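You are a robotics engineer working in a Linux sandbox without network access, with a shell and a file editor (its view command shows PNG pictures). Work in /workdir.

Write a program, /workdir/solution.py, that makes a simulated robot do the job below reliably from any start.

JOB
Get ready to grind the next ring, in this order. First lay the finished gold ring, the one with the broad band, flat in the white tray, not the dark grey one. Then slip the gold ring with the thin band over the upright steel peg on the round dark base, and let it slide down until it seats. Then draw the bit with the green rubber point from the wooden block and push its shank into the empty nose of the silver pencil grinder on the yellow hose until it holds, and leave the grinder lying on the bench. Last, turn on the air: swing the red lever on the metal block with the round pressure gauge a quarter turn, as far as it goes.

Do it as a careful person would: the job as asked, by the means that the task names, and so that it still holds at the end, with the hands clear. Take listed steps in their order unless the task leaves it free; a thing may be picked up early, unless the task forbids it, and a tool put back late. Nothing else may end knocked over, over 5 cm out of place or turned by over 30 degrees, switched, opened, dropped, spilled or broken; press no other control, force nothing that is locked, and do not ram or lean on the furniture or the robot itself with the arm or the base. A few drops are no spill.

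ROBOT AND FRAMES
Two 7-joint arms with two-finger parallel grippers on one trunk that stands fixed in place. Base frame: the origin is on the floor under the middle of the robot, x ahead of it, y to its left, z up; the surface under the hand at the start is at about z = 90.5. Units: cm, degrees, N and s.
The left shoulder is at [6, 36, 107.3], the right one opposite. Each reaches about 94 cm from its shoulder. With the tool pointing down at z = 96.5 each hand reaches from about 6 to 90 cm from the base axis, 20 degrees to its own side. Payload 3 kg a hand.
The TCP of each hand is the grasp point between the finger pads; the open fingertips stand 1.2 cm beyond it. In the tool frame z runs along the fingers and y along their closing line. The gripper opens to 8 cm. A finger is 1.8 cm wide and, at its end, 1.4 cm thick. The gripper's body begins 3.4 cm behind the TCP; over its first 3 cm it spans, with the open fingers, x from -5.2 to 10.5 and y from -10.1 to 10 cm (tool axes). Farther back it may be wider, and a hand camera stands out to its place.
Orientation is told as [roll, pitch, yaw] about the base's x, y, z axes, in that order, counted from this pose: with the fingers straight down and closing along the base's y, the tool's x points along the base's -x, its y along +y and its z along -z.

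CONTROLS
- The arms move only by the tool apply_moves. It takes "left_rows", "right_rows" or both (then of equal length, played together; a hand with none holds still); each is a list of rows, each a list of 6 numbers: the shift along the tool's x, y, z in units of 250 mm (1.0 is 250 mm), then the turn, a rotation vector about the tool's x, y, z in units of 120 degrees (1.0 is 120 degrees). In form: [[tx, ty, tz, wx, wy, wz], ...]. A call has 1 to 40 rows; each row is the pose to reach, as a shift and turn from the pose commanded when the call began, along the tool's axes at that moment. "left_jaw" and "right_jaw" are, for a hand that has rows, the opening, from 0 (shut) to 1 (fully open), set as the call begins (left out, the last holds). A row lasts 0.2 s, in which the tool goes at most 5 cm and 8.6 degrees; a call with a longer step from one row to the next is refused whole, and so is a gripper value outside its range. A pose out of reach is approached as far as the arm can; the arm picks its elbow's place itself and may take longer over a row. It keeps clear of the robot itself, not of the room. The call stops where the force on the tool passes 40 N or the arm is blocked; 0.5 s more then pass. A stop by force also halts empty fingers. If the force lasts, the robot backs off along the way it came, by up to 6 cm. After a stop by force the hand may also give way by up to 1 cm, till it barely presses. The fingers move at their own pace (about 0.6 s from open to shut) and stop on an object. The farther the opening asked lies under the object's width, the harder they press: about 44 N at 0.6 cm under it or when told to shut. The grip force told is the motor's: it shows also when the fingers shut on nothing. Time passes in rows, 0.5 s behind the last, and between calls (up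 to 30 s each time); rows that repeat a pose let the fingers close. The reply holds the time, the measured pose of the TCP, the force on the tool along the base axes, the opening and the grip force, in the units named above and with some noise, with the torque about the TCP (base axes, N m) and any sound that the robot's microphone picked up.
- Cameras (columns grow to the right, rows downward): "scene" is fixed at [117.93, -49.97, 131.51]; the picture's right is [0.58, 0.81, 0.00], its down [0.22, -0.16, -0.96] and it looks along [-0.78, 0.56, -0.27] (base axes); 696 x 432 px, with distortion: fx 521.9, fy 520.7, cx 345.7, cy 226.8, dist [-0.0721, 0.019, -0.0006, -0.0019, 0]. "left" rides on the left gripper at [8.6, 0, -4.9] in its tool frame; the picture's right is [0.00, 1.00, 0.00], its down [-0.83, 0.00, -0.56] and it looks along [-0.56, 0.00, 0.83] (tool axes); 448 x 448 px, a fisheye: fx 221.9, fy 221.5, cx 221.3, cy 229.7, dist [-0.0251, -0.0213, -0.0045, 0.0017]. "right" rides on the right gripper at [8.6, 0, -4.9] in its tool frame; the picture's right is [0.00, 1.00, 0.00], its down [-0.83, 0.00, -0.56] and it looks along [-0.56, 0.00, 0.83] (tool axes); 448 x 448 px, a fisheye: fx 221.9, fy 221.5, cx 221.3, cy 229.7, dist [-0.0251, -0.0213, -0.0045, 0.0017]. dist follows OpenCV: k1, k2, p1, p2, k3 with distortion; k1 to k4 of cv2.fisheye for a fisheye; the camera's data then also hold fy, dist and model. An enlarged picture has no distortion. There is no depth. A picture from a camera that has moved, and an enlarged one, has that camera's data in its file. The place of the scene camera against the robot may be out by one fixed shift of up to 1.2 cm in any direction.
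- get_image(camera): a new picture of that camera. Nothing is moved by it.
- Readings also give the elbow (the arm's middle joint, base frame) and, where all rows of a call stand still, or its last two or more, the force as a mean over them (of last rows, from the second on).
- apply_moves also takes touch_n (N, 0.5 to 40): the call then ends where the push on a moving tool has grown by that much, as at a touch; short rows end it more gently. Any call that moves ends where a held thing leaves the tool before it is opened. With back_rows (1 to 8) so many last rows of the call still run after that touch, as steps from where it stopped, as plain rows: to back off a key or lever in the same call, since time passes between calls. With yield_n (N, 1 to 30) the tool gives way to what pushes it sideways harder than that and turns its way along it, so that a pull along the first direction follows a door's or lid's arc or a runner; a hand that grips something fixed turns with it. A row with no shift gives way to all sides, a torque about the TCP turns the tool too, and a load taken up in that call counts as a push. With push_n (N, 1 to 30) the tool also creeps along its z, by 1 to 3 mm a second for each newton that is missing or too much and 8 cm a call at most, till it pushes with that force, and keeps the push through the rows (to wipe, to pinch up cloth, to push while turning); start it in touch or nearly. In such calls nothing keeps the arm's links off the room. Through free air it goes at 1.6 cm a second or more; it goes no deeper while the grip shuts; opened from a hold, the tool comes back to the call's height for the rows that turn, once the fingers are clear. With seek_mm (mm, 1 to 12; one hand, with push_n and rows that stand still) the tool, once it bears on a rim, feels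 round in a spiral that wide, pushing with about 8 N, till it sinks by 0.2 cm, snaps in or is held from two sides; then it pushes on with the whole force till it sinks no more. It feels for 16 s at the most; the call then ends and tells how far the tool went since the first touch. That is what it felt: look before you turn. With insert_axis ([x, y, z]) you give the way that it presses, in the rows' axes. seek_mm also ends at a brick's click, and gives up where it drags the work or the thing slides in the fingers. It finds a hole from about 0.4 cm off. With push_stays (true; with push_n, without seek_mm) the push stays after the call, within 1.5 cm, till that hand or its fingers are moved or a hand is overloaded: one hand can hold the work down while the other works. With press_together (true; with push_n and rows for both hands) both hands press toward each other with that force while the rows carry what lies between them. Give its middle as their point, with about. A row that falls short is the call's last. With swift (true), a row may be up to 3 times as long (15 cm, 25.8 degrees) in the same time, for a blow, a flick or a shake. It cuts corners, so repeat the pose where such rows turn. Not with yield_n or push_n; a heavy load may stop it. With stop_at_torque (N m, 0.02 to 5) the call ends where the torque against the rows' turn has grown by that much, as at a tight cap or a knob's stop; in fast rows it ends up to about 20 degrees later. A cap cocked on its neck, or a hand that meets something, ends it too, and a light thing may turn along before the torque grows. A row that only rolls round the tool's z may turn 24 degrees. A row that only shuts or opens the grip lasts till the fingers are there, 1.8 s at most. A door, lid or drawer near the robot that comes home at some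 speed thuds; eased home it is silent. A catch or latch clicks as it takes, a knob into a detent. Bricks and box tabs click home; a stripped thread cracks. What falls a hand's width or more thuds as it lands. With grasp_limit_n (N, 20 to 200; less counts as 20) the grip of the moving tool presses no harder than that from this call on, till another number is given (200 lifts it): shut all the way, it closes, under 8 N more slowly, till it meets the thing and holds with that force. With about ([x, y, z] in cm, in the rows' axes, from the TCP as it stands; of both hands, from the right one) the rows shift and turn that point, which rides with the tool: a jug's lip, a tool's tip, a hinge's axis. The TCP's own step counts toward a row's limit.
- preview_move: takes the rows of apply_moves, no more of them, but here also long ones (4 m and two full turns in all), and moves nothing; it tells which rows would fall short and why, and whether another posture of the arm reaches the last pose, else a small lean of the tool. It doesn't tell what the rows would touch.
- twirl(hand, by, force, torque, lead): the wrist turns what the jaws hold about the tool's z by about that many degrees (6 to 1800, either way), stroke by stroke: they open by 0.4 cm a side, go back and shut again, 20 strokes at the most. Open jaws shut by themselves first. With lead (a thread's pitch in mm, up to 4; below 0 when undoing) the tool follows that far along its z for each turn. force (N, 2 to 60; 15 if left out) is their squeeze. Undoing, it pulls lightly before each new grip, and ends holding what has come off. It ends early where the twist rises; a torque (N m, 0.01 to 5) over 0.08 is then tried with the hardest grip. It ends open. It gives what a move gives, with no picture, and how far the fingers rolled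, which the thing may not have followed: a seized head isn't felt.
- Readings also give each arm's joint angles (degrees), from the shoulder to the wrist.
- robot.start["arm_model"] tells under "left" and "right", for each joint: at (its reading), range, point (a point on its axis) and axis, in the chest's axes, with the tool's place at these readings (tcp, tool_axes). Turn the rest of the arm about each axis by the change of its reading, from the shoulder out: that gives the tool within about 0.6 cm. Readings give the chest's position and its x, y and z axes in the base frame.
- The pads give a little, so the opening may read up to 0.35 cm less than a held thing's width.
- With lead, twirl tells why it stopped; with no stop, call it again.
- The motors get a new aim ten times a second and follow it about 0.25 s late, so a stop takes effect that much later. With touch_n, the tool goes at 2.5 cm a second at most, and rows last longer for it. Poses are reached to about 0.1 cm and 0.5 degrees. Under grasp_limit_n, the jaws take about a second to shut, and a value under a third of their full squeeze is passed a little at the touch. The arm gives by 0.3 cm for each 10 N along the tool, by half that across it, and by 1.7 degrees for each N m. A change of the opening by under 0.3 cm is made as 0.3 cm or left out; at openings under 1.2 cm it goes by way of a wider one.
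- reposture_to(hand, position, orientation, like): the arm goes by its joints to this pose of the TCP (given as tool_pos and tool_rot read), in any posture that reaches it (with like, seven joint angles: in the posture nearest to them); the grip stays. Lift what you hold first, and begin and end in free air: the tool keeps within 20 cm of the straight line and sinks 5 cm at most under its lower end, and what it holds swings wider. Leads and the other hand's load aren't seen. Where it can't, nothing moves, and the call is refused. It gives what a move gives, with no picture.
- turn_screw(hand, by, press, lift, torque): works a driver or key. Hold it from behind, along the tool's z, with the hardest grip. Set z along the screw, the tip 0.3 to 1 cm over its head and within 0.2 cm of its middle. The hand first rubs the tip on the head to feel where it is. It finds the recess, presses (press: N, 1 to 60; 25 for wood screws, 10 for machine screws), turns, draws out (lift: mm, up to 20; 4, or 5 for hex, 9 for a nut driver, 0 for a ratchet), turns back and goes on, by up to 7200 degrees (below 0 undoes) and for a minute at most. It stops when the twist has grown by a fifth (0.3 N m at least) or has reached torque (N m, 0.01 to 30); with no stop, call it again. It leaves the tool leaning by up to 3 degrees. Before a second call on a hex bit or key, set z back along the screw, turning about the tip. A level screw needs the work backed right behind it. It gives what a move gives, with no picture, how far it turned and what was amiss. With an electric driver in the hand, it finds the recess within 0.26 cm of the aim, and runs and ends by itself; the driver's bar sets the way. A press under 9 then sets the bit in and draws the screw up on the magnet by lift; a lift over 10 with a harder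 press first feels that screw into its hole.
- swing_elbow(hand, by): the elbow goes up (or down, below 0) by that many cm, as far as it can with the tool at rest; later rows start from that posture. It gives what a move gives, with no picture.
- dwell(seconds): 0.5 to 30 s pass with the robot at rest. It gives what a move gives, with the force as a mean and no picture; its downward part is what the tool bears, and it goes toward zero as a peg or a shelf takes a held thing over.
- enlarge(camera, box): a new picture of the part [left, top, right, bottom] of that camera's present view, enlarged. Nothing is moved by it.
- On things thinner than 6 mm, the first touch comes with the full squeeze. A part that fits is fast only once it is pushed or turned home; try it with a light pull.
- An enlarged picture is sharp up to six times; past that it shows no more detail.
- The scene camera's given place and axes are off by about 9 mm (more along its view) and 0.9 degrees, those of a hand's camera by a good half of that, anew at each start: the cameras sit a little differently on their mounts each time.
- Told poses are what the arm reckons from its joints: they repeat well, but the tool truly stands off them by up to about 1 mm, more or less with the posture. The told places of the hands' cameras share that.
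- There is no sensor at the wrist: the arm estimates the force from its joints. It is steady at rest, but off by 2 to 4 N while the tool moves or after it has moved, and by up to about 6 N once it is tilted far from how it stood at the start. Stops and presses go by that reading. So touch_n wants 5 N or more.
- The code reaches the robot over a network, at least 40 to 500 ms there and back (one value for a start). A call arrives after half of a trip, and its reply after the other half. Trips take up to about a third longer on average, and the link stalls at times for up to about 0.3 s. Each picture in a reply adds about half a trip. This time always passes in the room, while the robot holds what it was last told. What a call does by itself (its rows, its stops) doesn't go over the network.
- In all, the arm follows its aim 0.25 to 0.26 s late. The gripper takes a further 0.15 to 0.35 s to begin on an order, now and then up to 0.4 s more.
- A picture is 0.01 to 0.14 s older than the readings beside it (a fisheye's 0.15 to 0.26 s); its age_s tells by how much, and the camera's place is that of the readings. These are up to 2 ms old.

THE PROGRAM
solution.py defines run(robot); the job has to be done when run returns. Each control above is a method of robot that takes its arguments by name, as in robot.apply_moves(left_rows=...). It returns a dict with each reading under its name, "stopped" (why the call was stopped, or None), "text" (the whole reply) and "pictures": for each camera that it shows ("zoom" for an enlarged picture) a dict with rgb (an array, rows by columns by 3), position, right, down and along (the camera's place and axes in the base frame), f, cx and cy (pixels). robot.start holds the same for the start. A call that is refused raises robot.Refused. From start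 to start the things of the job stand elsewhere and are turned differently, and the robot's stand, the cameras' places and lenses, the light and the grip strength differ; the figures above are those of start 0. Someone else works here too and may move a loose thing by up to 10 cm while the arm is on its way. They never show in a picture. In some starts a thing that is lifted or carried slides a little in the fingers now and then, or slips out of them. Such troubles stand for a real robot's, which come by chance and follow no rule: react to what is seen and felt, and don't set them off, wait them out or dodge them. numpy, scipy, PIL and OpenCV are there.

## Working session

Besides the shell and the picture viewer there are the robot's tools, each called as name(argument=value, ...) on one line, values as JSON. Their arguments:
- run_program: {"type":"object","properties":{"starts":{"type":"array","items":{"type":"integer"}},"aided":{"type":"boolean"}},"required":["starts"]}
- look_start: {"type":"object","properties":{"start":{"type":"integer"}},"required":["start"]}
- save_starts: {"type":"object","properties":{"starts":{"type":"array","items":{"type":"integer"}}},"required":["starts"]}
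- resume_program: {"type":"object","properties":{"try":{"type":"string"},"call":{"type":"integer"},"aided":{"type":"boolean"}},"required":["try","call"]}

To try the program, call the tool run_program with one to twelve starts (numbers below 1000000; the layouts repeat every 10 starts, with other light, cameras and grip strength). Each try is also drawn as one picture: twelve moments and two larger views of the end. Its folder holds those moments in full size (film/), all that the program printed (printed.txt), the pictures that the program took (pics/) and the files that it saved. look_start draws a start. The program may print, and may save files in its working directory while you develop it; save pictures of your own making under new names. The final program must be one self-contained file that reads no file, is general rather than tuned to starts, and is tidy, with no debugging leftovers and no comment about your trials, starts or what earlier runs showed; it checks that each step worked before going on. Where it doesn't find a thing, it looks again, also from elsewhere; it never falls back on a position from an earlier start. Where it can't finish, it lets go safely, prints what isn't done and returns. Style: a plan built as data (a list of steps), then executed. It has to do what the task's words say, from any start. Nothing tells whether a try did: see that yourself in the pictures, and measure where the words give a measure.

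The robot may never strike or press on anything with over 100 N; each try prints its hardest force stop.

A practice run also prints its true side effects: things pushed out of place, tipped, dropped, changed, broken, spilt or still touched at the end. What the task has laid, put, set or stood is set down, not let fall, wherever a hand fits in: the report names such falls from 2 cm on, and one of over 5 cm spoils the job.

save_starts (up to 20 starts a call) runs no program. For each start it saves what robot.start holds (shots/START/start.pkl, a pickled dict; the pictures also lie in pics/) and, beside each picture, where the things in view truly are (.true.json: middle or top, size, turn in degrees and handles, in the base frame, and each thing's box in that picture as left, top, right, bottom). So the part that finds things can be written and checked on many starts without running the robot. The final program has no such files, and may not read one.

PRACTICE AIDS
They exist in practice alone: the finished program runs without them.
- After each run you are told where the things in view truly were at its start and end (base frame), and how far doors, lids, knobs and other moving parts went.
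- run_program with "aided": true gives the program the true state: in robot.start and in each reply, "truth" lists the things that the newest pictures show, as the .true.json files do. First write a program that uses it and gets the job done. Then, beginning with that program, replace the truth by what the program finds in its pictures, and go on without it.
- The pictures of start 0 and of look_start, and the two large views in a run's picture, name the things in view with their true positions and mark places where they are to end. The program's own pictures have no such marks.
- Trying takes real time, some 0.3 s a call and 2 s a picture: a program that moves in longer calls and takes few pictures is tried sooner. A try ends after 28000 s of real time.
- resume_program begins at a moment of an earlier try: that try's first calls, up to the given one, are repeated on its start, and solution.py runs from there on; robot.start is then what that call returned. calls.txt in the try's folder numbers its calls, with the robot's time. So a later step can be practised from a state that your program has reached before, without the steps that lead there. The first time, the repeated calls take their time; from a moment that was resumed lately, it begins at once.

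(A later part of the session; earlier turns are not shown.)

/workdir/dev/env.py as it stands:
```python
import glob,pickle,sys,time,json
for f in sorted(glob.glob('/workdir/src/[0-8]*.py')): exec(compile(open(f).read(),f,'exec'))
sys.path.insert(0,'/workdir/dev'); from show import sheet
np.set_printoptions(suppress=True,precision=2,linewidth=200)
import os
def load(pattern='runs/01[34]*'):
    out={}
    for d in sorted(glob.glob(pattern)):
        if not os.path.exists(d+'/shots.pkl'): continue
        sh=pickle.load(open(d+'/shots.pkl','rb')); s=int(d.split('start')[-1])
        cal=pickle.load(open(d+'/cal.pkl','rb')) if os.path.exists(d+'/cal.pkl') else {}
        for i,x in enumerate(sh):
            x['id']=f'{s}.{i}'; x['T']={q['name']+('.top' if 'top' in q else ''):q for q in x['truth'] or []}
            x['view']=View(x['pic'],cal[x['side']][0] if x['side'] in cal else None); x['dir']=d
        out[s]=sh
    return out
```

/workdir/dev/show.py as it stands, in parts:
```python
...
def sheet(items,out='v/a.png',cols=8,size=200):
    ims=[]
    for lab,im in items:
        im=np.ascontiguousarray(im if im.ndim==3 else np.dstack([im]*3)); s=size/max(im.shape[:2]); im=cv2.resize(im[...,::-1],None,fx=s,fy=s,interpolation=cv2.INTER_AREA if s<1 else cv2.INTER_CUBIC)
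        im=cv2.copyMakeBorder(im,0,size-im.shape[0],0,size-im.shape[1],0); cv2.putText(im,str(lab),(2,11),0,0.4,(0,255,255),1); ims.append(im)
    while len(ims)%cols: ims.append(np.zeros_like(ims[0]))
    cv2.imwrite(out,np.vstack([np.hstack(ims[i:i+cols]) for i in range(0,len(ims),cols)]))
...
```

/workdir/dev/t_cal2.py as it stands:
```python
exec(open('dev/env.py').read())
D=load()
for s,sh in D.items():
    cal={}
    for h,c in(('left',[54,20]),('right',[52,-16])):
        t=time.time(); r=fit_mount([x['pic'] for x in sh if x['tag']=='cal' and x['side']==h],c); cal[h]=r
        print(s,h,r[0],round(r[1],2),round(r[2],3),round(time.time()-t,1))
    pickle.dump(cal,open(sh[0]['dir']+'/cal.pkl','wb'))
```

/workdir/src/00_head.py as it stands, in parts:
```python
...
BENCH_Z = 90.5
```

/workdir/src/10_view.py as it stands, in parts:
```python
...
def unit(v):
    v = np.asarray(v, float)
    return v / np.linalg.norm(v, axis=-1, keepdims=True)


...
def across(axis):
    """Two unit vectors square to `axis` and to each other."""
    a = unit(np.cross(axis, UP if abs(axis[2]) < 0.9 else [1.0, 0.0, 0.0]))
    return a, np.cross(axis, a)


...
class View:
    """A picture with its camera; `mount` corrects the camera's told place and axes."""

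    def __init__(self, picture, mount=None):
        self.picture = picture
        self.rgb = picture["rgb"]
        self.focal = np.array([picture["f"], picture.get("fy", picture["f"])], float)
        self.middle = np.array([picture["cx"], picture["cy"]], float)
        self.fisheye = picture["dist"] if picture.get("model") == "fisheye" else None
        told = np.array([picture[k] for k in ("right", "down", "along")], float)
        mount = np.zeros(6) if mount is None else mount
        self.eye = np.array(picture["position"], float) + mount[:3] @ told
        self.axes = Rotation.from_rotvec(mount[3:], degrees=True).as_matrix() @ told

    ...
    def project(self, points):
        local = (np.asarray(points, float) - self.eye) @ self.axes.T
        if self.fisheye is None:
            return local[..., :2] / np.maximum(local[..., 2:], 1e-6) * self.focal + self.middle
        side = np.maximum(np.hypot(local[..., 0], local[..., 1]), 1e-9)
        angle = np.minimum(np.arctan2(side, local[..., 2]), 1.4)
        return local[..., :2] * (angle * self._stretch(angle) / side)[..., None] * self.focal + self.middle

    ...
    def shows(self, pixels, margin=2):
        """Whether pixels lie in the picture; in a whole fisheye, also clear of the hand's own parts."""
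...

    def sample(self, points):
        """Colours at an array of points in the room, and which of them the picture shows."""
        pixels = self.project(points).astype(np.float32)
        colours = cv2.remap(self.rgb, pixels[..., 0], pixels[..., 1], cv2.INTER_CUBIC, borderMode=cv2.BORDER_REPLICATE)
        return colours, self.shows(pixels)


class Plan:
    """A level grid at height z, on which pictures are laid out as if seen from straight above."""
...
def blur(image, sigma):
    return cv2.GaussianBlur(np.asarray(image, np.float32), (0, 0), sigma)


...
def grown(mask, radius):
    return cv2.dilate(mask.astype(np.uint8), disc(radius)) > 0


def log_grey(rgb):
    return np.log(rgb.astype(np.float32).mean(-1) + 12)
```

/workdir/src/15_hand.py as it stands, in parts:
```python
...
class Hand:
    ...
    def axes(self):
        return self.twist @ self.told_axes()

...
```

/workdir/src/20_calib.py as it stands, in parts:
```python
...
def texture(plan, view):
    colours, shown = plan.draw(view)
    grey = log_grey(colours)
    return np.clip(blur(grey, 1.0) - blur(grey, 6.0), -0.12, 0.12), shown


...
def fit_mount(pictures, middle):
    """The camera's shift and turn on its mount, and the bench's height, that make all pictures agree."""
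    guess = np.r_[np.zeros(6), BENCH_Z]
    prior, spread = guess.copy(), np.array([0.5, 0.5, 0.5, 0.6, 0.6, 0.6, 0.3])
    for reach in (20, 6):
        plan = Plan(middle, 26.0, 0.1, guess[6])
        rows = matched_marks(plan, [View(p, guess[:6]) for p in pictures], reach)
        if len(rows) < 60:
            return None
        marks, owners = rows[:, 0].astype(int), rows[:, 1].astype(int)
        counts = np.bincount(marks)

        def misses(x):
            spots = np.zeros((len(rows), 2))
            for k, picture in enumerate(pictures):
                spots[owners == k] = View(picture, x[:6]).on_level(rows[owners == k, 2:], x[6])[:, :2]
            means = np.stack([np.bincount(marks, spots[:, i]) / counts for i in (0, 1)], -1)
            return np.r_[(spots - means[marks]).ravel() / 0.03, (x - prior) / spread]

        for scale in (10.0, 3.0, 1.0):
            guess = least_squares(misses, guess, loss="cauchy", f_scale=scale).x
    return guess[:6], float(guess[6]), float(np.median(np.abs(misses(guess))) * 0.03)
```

View /workdir/v/a.png

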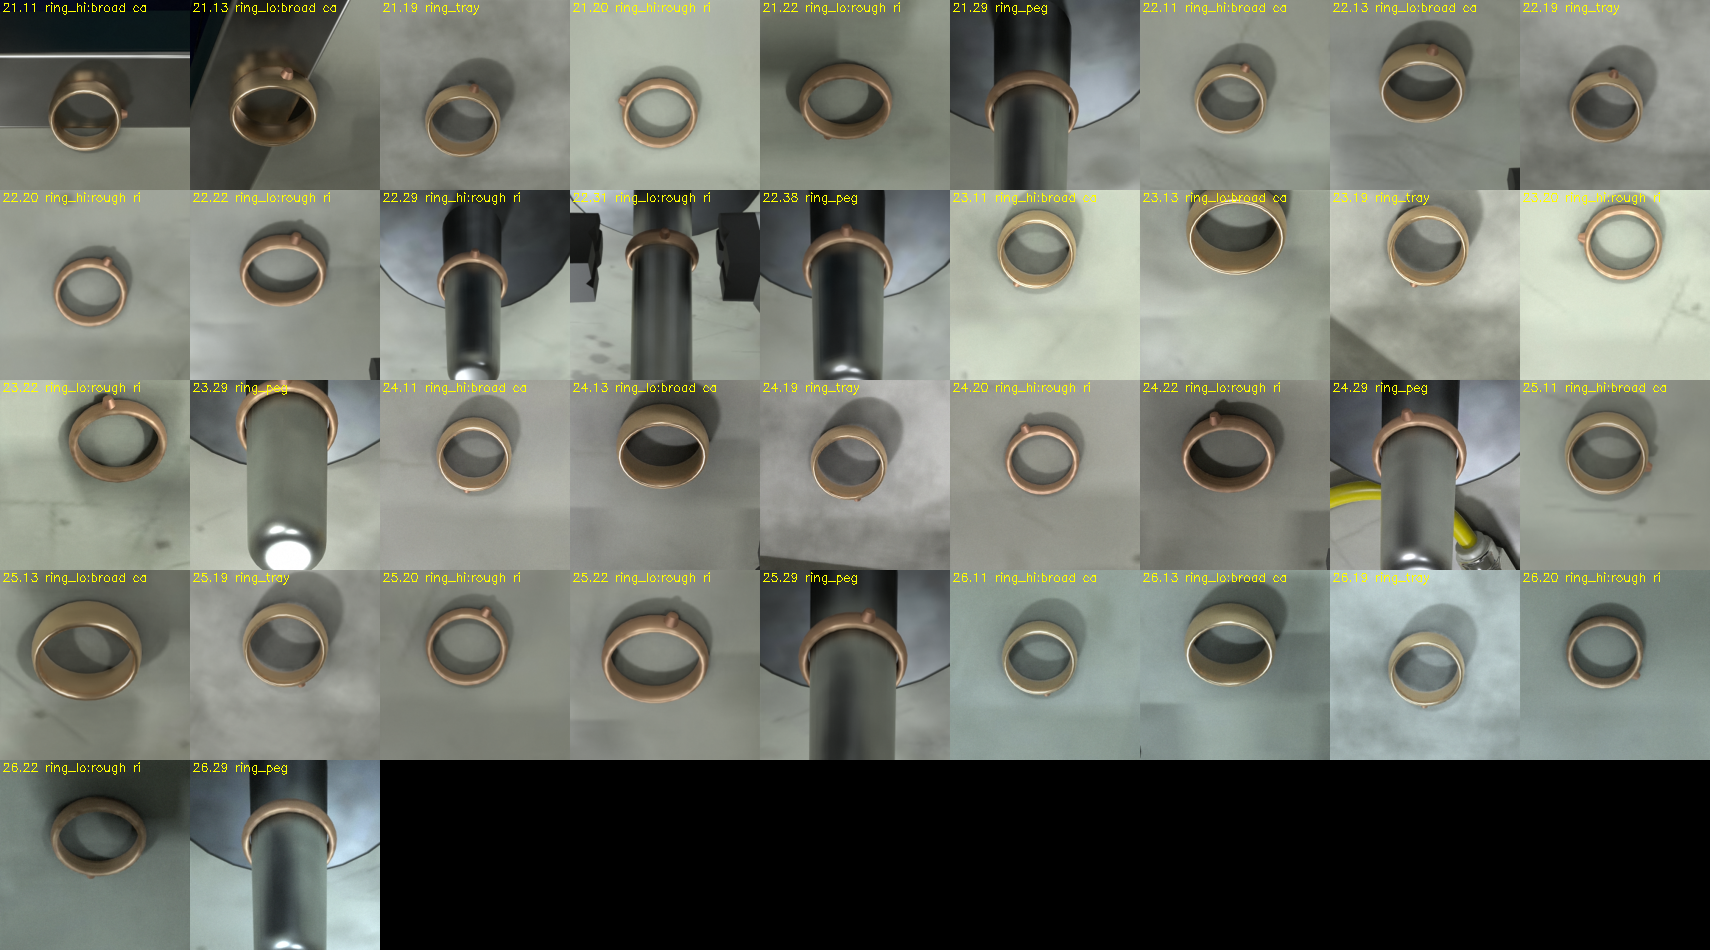

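```bash
cd /workdir; python3 - <<'E'
import re
s=open('src/10_view.py').read()
s=s.replace('''    """A picture with its camera; `mount` corrects the camera's told place and axes."""

    def __init__(self, picture, mount=None):
        self.picture = picture
''','''    """A picture with its camera; `mount` corrects the camera's told place and axes, `cast` is the bench's tone in it."""

    def __init__(self, picture, mount=None, cast=0.0):
        self.picture, self.cast = picture, cast
''')
s=s.replace('''def log_grey(rgb):
    return np.log(rgb.astype(np.float32).mean(-1) + 12)
''','''def ramp(values, low, high):
    return np.clip((values - low) / (high - low), 0, 1)


def tones(rgb):
    """Red over green, green over blue, and brightness, all as logarithms."""
    logs = np.log(np.asarray(rgb, np.float32) + 6)
    return np.stack([logs[..., 0] - logs[..., 1], logs[..., 1] - logs[..., 2], logs.mean(-1)], -1)


def tint(name, rgb, cast):
    """How well each pixel fits a named colour, from 0 to 1, judged against the bench's own tone."""
    red, yellow, light = np.moveaxis(tones(rgb) - np.float32(cast), -1, 0)
    if name == "gold":
        return ramp(red, 0.02, 0.17) * ramp(red, 0.6, 0.4) * ramp(yellow, 0.75, 0.5) * ramp(yellow, -0.06, 0.06)
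    if name == "green":
        return ramp(red, -0.08, -0.5) * ramp(yellow, 0.0, 0.2)
    if name == "red":
        return ramp(red, 0.15, 0.8) * ramp(yellow, 0.4, 0.2)
    if name == "yellow":
        return ramp(yellow, 0.3, 0.9) * ramp(np.abs(red), 0.4, 0.25)
    return ramp(light, -0.3, -1.3) * ramp(np.hypot(red, yellow), 0.7, 0.4)
''')
open('src/10_view.py','w').write(s)
s=open('src/20_calib.py').read()
s=s.replace("grey = log_grey(colours)","grey = tones(colours)[..., 2]")
s=s.replace("np.array([0.5, 0.5, 0.5, 0.6, 0.6, 0.6, 0.3])","np.array([0.7, 0.7, 1.2, 0.6, 0.6, 0.6, 0.3])").replace("for reach in (20, 6):","for reach in (24, 10, 5):").replace("Plan(middle, 26.0","Plan(middle, 22.0")
s=s.replace('''    return guess[:6], float(guess[6]), float(np.median(np.abs(misses(guess))) * 0.03)
''','''    return guess[:6], float(guess[6]), float(np.median(np.abs(misses(guess))) * 0.03)


def bench_tone(views, middle):
    plan = Plan(middle, 8.0, 0.5, BENCH_Z)
    return np.median(np.concatenate([tones(colours[shown]) for colours, shown in map(plan.draw, views)]), 0)
''')
open('src/20_calib.py','w').write(s)
s=open('dev/env.py').read()
s=s.replace("x['view']=View(x['pic'],cal[x['side']][0] if x['side'] in cal else None)","x['view']=View(x['pic'],*([cal[x['side']][0],cal[x['side']][3]] if x['side'] in cal and len(cal[x['side']])>3 else []))")
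open('dev/env.py','w').write(s)
s=open('dev/t_cal2.py').read()
s=s.replace("cal[h]=r\n","cal[h]=(*r,bench_tone([View(x['pic'],r[0]) for x in sh if x['tag']=='cal' and x['side']==h],c))\n")
open('dev/t_cal2.py','w').write(s)
E
cat > src/30_fit.py <<'E'
# ---------------------------------------------------------------- fitting a shape's outline to pictures
# A shape is a function from its parameters to a list of parts (sections, colour). The sections are an array of
# cross-sections, each a ring of points; what lies between two neighbours is convex. The colour is one of tint's
# names, "steel" for a part known by its edges alone, or None for a part that only hides those before it in the list.

def hulls(pixels):
    """For each two neighbouring sections, the indices of their outline's corners among all the part's points."""
    count = pixels.shape[1]
    return [cv2.convexHull(pixels[k:k + 2].reshape(-1, 2).astype(np.float32), returnPoints=False)[:, 0] + k * count
            for k in range(len(pixels) - 1)]


def silhouette(view, sections):
    pixels = np.clip(view.project(sections), -2000, 2000)
    mask = np.zeros(view.rgb.shape[:2], np.uint8)
    for hull in hulls(pixels):
        cv2.fillConvexPoly(mask, np.round(pixels.reshape(-1, 2)[hull] * 16).astype(np.int32), 1, shift=4)
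    return mask > 0


def lookup(image, pixels):
    pixels = np.atleast_3d(pixels.T).T.astype(np.float32)
    return cv2.remap(image, pixels[..., 0], pixels[..., 1], cv2.INTER_LINEAR)


class Outline:
    """Evenly spaced points on the visible outline of one part in one view."""

    def __init__(self, view, parts, number, spacing=5.0):
        self.view, self.number, self.colour = view, number, parts[number][1]
        pixels = view.project(parts[number][0])
        flat, corners = pixels.reshape(-1, 2), hulls(pixels)
        first, last = np.concatenate(corners), np.concatenate([np.roll(hull, -1) for hull in corners])
        lengths = np.clip(np.linalg.norm(flat[last] - flat[first], axis=1), 1e-6, 600)
        ends = np.cumsum(lengths)
        marks = np.arange(0, ends[-1], spacing)
        side = np.searchsorted(ends, marks, "right")
        first, last, share = first[side], last[side], 1 - ((ends[side] - marks) / lengths[side])[:, None]
        points = flat[first] * (1 - share) + flat[last] * share
        normals = unit((flat[last] - flat[first])[:, ::-1] * [1, -1] + 1e-9)
        own = silhouette(view, parts[number][0]).astype(np.float32)
        free = (lookup(own, points + 1.8 * normals)[0] < 0.5) & view.shows(points, 4)
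        for sections, _ in parts[number + 1:]:
            free &= lookup(grown(silhouette(view, sections), 3).astype(np.float32), points)[0] < 0.5
        self.first, self.last, self.share, self.normals = first[free], last[free], share[free], normals[free]

    def pixels(self, parts):
        points = parts[self.number][0].reshape(-1, 3)
        return self.view.project(points[self.first] * (1 - self.share) + points[self.last] * self.share)

    def steps(self, pixels, scale):
        """How much the part's colour, and the brightness, change across the outline at these pixels."""
        slopes = lookup(self.view.slopes(self.colour, scale), pixels)
        rise = slopes[..., :2] * self.normals[:, :1] + slopes[..., 2:] * self.normals[:, 1:]
        return -rise[..., 0], np.abs(rise[..., 1])

    def strength(self, pixels, scale):
        colour, light = self.steps(pixels, scale)
        if self.colour == "steel":
            return np.log1p(np.minimum(light, 0.8) / 0.1)
        return 1.6 * np.log1p(np.maximum(colour, 0) / 0.3) + 0.4 * np.log1p(np.minimum(light, 0.8) / 0.1)


def fit_outline(shape, start, spread, views, coarsest=12.0):
    """The parameters, near `start` by about `spread`, whose outline lies best on the pictures' edges, and the share
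    of the outline that has an edge under it. The search narrows from `coarsest` pixels to a fraction of one."""
    start, spread = np.array(start, float), np.array(spread, float)
    best, chance = start, np.random.default_rng(0)
    for width in np.geomspace(coarsest, 0.6, 7):
        parts = shape(best)
        outlines = [Outline(view, parts, k) for view in views for k, (_, colour) in enumerate(parts) if colour]
        outlines = [outline for outline in outlines if len(outline.normals)]
        if sum(len(outline.normals) for outline in outlines) < 12:
            return best, 0.0
        nudged = [shape(best + nudge) for nudge in np.diag(spread * 0.01)]
        pixels = [outline.pixels(parts) for outline in outlines]
        motion = [np.stack([o.pixels(n) - p for n in nudged]) * 100 for o, p in zip(outlines, pixels)]
        outward = np.concatenate([(m * o.normals).sum(-1) for m, o in zip(motion, outlines)], 1)
        stiffness = outward @ outward.T / outward.shape[1] / width ** 2 + np.eye(len(start))
        tries = chance.multivariate_normal(np.zeros(len(start)), np.linalg.inv(stiffness), 1200) * 0.8
        scale = max(0.8, round(0.35 * width))
        score = sum(o.strength(p + np.tensordot(tries, m, 1), scale).sum(1) for o, p, m in zip(outlines, pixels, motion))
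        score = 150 * score / outward.shape[1] - 0.5 * ((tries + (best - start) / spread) ** 2).sum(1)
        weights = np.exp(score - score.max())
        best = best + spread * (weights @ tries) / weights.sum()
    backed = []
    for outline in outlines:
        near = outline.pixels(shape(best)) + np.arange(-2, 3)[:, None, None] * outline.normals
        colour, light = outline.steps(near, 1)
        backed.append((light > 0.08 if outline.colour == "steel" else colour > 0.2).any(0))
    return best, float(np.concatenate(backed).mean())


E
python3 - <<'E'
s=open('/workdir/src/10_view.py').read()
s=s.replace('''        self.picture, self.cast = picture, cast
''','''        self.picture, self.cast, self._slopes = picture, cast, {}
''')
s=s.replace('''    def sample(self, points):''','''    def slopes(self, colour, scale):
        """Slopes of a colour's tint and of the brightness, along rows, then columns; a clean step gives its height."""
        if (colour, scale) not in self._slopes:
            smooth = blur(np.dstack([tint(colour, self.rgb, self.cast), tones(self.rgb)[..., 2]]), scale)
            down, right = np.gradient(smooth, axis=(0, 1))
            self._slopes[colour, scale] = np.dstack([right, down]) * np.float32(2.5 * np.hypot(scale, 1))
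        return self._slopes[colour, scale]

    def sample(self, points):''')
open('/workdir/src/10_view.py','w').write(s)
E
cat >> dev/env.py <<'E'
def overlay(view,parts,up=1):
    im=cv2.resize(view.rgb,None,fx=up,fy=up,interpolation=cv2.INTER_CUBIC).copy()
    for k,(sec,c) in enumerate(parts):
        o=Outline(view,parts,k,spacing=7/up)
        for p in (o.pixels(parts) if len(o.normals) else []): cv2.circle(im,tuple(np.round(((p+.5)*up-.5)*16).astype(int).tolist()),16,(0,0,255) if c is None else (255,0,255),-1,cv2.LINE_AA,4)
    return im
E
cat > dev/t_ring.py <<'E'
exec(open('dev/env.py').read())
D=load()
def band(c,R,t,h,p=3.):
    a=np.linspace(0,2*np.pi,41)[:,None]; b=np.linspace(0,2*np.pi,12,endpoint=False)
    sg=lambda v:np.sign(v)*np.abs(v)**(2/p)
    r=R+t*sg(np.cos(b)); return c+np.stack([r*np.cos(a),r*np.sin(a),h/2*sg(np.sin(b))+0*a],-1)
items=[]
for n in('broad cast ring','rough ring'):
  for s,sh in D.items():
    xs=[x for x in sh if x['tag'] in('ring_hi:'+n,'ring_lo:'+n)][:2]; c=np.array(xs[0]['T'][n]['centre'])
    shape=lambda x:[(band(x[:3],*x[3:]),'gold')]
    t=time.time(); x,q=fit_outline(shape,[*c,.88,.08,.48],[.2,.2,.15,.03,.02,.1],[x['view'] for x in xs])
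    print(n[:5],s,x[:3]-c,x[3:].round(3).tolist(),round(q,2),round(time.time()-t,1))
    if s in(20,21,23,25): items+=[(y['id'],overlay(y['view'],shape(x))) for y in xs]
sheet(items,cols=4,size=400)
E
python3 dev/t_cal2.py | cut -c1-80; python3 dev/t_ring.py
```

```text
20 left [-0.27  0.01 -0.22 -0.06  0.3   0.07] 90.59 0.024 3.0
20 right [ 0.14  0.02 -0.55  0.05 -0.23  0.08] 90.64 0.026 2.9
21 left [ 0.04 -0.42 -0.53  0.18 -0.66  0.05] 90.53 0.024 3.0
21 right [ 0.22  0.11  0.55 -0.1  -0.14  0.34] 90.62 0.022 2.9
22 left [ 0.08  0.14 -0.77 -0.07 -0.32 -0.1 ] 90.53 0.026 2.8
22 right [ 0.09 -0.01  0.55  0.11 -0.18 -0.35] 90.58 0.023 2.6
23 left [-0.06  1.1   0.8  -0.26 -0.16  0.28] 90.39 0.025 2.9
23 right [ 0.32 -0.38  0.28  0.4   0.19 -0.15] 90.54 0.029 2.8
24 left [ 0.15  0.49 -0.27  0.19 -0.08  0.3 ] 90.55 0.017 2.8
24 right [-0.04 -0.07  1.56  0.06 -0.57  0.42] 90.51 0.03 2.8
25 left [ 0.01  0.43  1.78 -0.14 -0.29  0.7 ] 90.49 0.02 2.7
25 right [-0.5   0.12  0.43  0.48 -0.04  0.31] 90.54 0.019 2.7
26 left [ 0.03  0.28 -0.05 -0.26  0.13 -0.27] 90.48 0.024 2.6
26 right [-0.02  0.27 -1.    0.3  -0.03  0.1 ] 90.58 0.021 2.8
27 left [-0.15 -0.28  0.2  -0.21 -0.6  -0.23] 90.51 0.023 2.8
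27 right [-0.2   0.25 -0.13  0.12  0.35 -0.4 ] 90.64 0.027 3.1
28 left [ 0.41 -0.28  0.06  0.02 -0.08 -0.29] 90.54 0.021 2.8
28 right [-0.03  0.67  1.24  0.02  0.04 -0.03] 90.61 0.02 2.9
29 left [-0.12  0.08 -0.29 -0.41  0.36 -0.33] 90.49 0.034 2.9
29 right [ 0.1   0.06  0.55  0.3   0.42 -0.16] 90.67 0.031 3.0
broad 20 [-0.06  0.31  0.21] [0.899, 0.095, 0.645] 0.97 0.3
broad 21 [-0.06  0.    0.17] [0.893, 0.113, 0.501] 0.68 0.3
broad 22 [ 0.19  0.07 -0.03] [0.896, 0.101, 0.639] 0.99 0.3
broad 23 [-0.12  0.09 -0.01] [0.904, 0.094, 0.638] 0.99 0.3
broad 24 [-0.08  0.09  0.12] [0.899, 0.097, 0.64] 0.99 0.3
broad 25 [ 0.07 -0.07 -0.11] [0.904, 0.099, 0.641] 0.85 0.4
broad 26 [ 0.03 -0.1  -0.1 ] [0.896, 0.097, 0.637] 1.0 0.4
broad 27 [-0.18  0.07  0.14] [0.897, 0.098, 0.638] 0.86 0.4
broad 28 [-0.14 -0.06  0.11] [0.89, 0.1, 0.636] 0.99 0.4
broad 29 [-0.07  0.05 -0.06] [0.902, 0.097, 0.641] 0.98 0.4
rough 20 [-0.04  0.35  0.04] [0.911, 0.099, 0.391] 0.68 0.3
rough 21 [-0.05  0.21  0.06] [0.905, 0.095, 0.385] 0.91 0.3
rough 22 [ 0.2   0.07 -0.1 ] [0.905, 0.098, 0.387] 0.98 0.3
rough 23 [-0.    0.21 -0.19] [0.913, 0.099, 0.381] 0.89 0.4
rough 24 [0.15 0.08 0.03] [0.91, 0.096, 0.397] 0.98 0.4
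rough 25 [ 0.13 -0.15 -0.  ] [0.9, 0.093, 0.383] 0.98 0.4
rough 26 [-0.15 -0.19 -0.04] [0.896, 0.096, 0.38] 0.83 0.3
rough 27 [0.07 0.08 0.02] [0.907, 0.095, 0.389] 0.99 0.4
rough 28 [-0.02 -0.03  0.03] [0.901, 0.091, 0.386] 0.98 0.4
rough 29 [-0.02  0.14 -0.04] [0.903, 0.093, 0.379] 0.99 0.4
```

View /workdir/v/a.png

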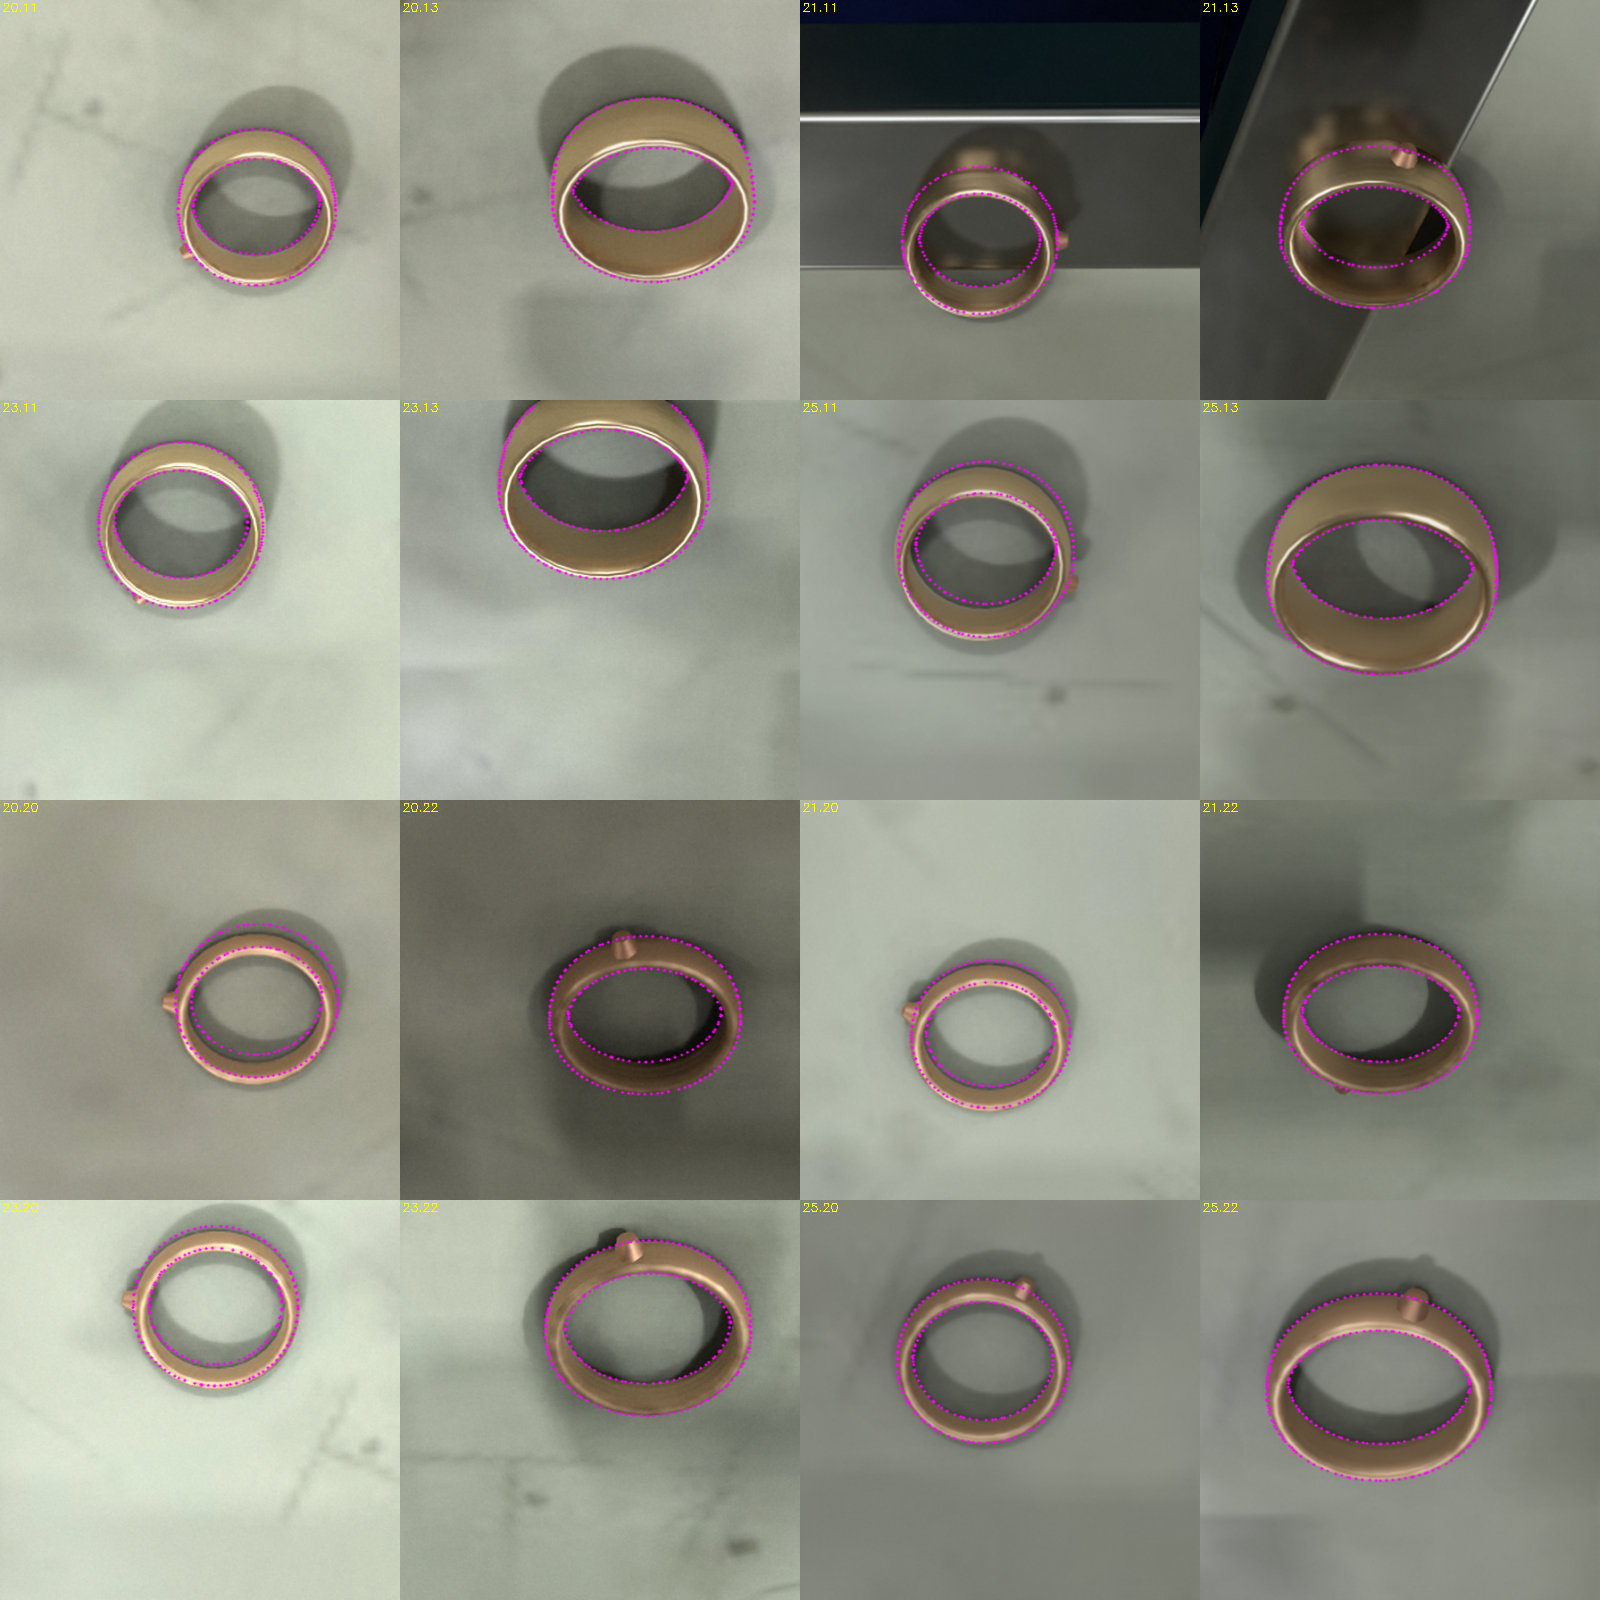

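```bash
cd /workdir; cat > src/35_shapes.py <<'E'
# ---------------------------------------------------------------- the shapes of the things (cm)

BROAD_BAND, THIN_BAND = 0.64, 0.385


def turned(origin, axis, profile, sides=32):
    """Sections of a turned part; the profile holds (distance along the axis, radius)."""
    axis, profile = unit(axis), np.array(profile, float)
    a, b = across(axis)
    angles = np.linspace(0, 2 * np.pi, sides, endpoint=False)[:, None]
    return origin + profile[:, :1, None] * axis + profile[:, 1:, None] * (np.cos(angles) * a + np.sin(angles) * b)


def ring_sections(middle, axis, band):
    angles = np.linspace(0, 2 * np.pi, 12, endpoint=False)
    squared = [np.sign(v) * np.abs(v) ** (2 / 3) for v in (np.sin(angles), np.cos(angles))]
    sections = turned(middle, axis, np.stack([band / 2 * squared[0], 0.9 + 0.097 * squared[1]], 1), 40).swapaxes(0, 1)
    return np.concatenate([sections, sections[:1]])


def block(middle, axes, half):
    corners = np.array([[[x, y, z] for y, z in ((-1, -1), (-1, 1), (1, 1), (1, -1))] for x in (-1, 1)])
    return middle + (corners * half) @ axes.T


def finger_parts(place, axes, opening):
    return [(block(place + axes @ [0, side * (opening / 2 + 0.7), 0.2], axes, [0.9, 0.7, 1.05]), None) for side in (-1, 1)]


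E
cat > dev/t_ring2.py <<'E'
exec(open('dev/env.py').read())
D=load()
items=[]
for s,sh in D.items():
  out=[]
  for x in sh:
    if not x['tag'].startswith('ring_hand') or x['width']<1: continue
    A=x['axes']; p=x['place']+(A@[-.42,-.08,-.25]*-1*0); h=BROAD_BAND if 'broad' in x['tag'] else THIN_BAND
    if s==23: p=x['place']-A@[.45,.05,.24]
    shape=lambda q:[(ring_sections(p+A@q[:3],A@[q[3],q[4],1],h),'gold'),*finger_parts(p,A,x['width'])]
    q,g=fit_outline(shape,[0,0,1.35-h/2,0,0],[.3,.2,.3,.08,.04],[x['view']],30)
    out.append(f'{q} {g:.2f}')
    if s in (20,23,27,29): items.append((x['id'],overlay(x['view'],shape(q))))
  print(s,*out)
sheet(items,cols=4,size=350)
E
python3 dev/t_ring2.py
```

```text
20 [ 0.15  0.03  0.91  0.01 -0.01] 1.00 [ 0.21  0.03  0.87 -0.01  0.  ] 1.00 [-0.23  0.02  0.99 -0.01 -0.  ] 0.99 [-0.2   0.02  0.97 -0.01 -0.  ] 0.99
21 [ 0.02 -0.02  0.91 -0.01  0.  ] 0.96 [ 0.   -0.01  0.91 -0.01  0.  ] 1.00 [ 0.2  -0.01  1.1  -0.01  0.  ] 1.00 [ 0.25 -0.02  1.11 -0.   -0.  ] 1.00
22 [-0.18  0.01  1.1   0.   -0.  ] 0.99 [-0.23  0.01  1.14 -0.    0.  ] 1.00 [-0.25  0.    1.25 -0.    0.  ] 0.99 [-0.29  0.02  0.66  0.11  0.03] 0.47 [-0.14  0.01  0.54  0.01  0.  ] 1.00
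23 [0.61 0.05 0.98 0.01 0.  ] 1.00 [0.65 0.05 0.94 0.   0.  ] 1.00 [ 0.36  0.06  0.98 -0.    0.01] 0.99 [0.36 0.04 0.97 0.   0.  ] 0.98
24 [ 0.13  0.01  0.89  0.01 -0.  ] 1.00 [ 0.13  0.01  0.89  0.   -0.  ] 1.00 [-0.1   0.01  1.02  0.    0.  ] 0.99 [-0.12  0.01  1.03  0.   -0.  ] 0.98
25 [ 0.05  0.04  1.07 -0.   -0.  ] 0.99 [ 0.03  0.04  1.1   0.   -0.  ] 0.84 [-0.27  0.03  1.22 -0.   -0.  ] 0.99 [-0.3   0.03  1.23 -0.01 -0.  ] 0.98
26 [-0.03  0.05  1.15 -0.    0.01] 1.00 [-0.07  0.05  1.18 -0.    0.01] 0.99 [ 0.1   0.06  1.3   0.   -0.  ] 1.00 [ 0.14  0.05  1.29  0.01 -0.  ] 1.00
27 [0.2  0.04 0.91 0.   0.  ] 1.00 [ 0.45  0.03  0.76  0.03 -0.  ] 0.92 [-0.1   0.03  1.06 -0.01 -0.  ] 0.99 [-0.11  0.03  1.07 -0.01 -0.01] 1.00
28 [ 0.12 -0.03  0.98 -0.   -0.  ] 1.00 [ 0.02 -0.03  1.05 -0.03  0.03] 0.66 [-0.05 -0.02  1.11 -0.    0.  ] 0.99 [-0.05 -0.02  1.11 -0.    0.  ] 0.98
29 [ 0.06  0.03  1.13 -0.    0.01] 0.99 [0.24 0.02 1.   0.02 0.01] 0.98 [ 0.07  0.02  1.25 -0.01 -0.  ] 1.00 [ 0.06  0.01  1.26 -0.01 -0.  ] 1.00
```

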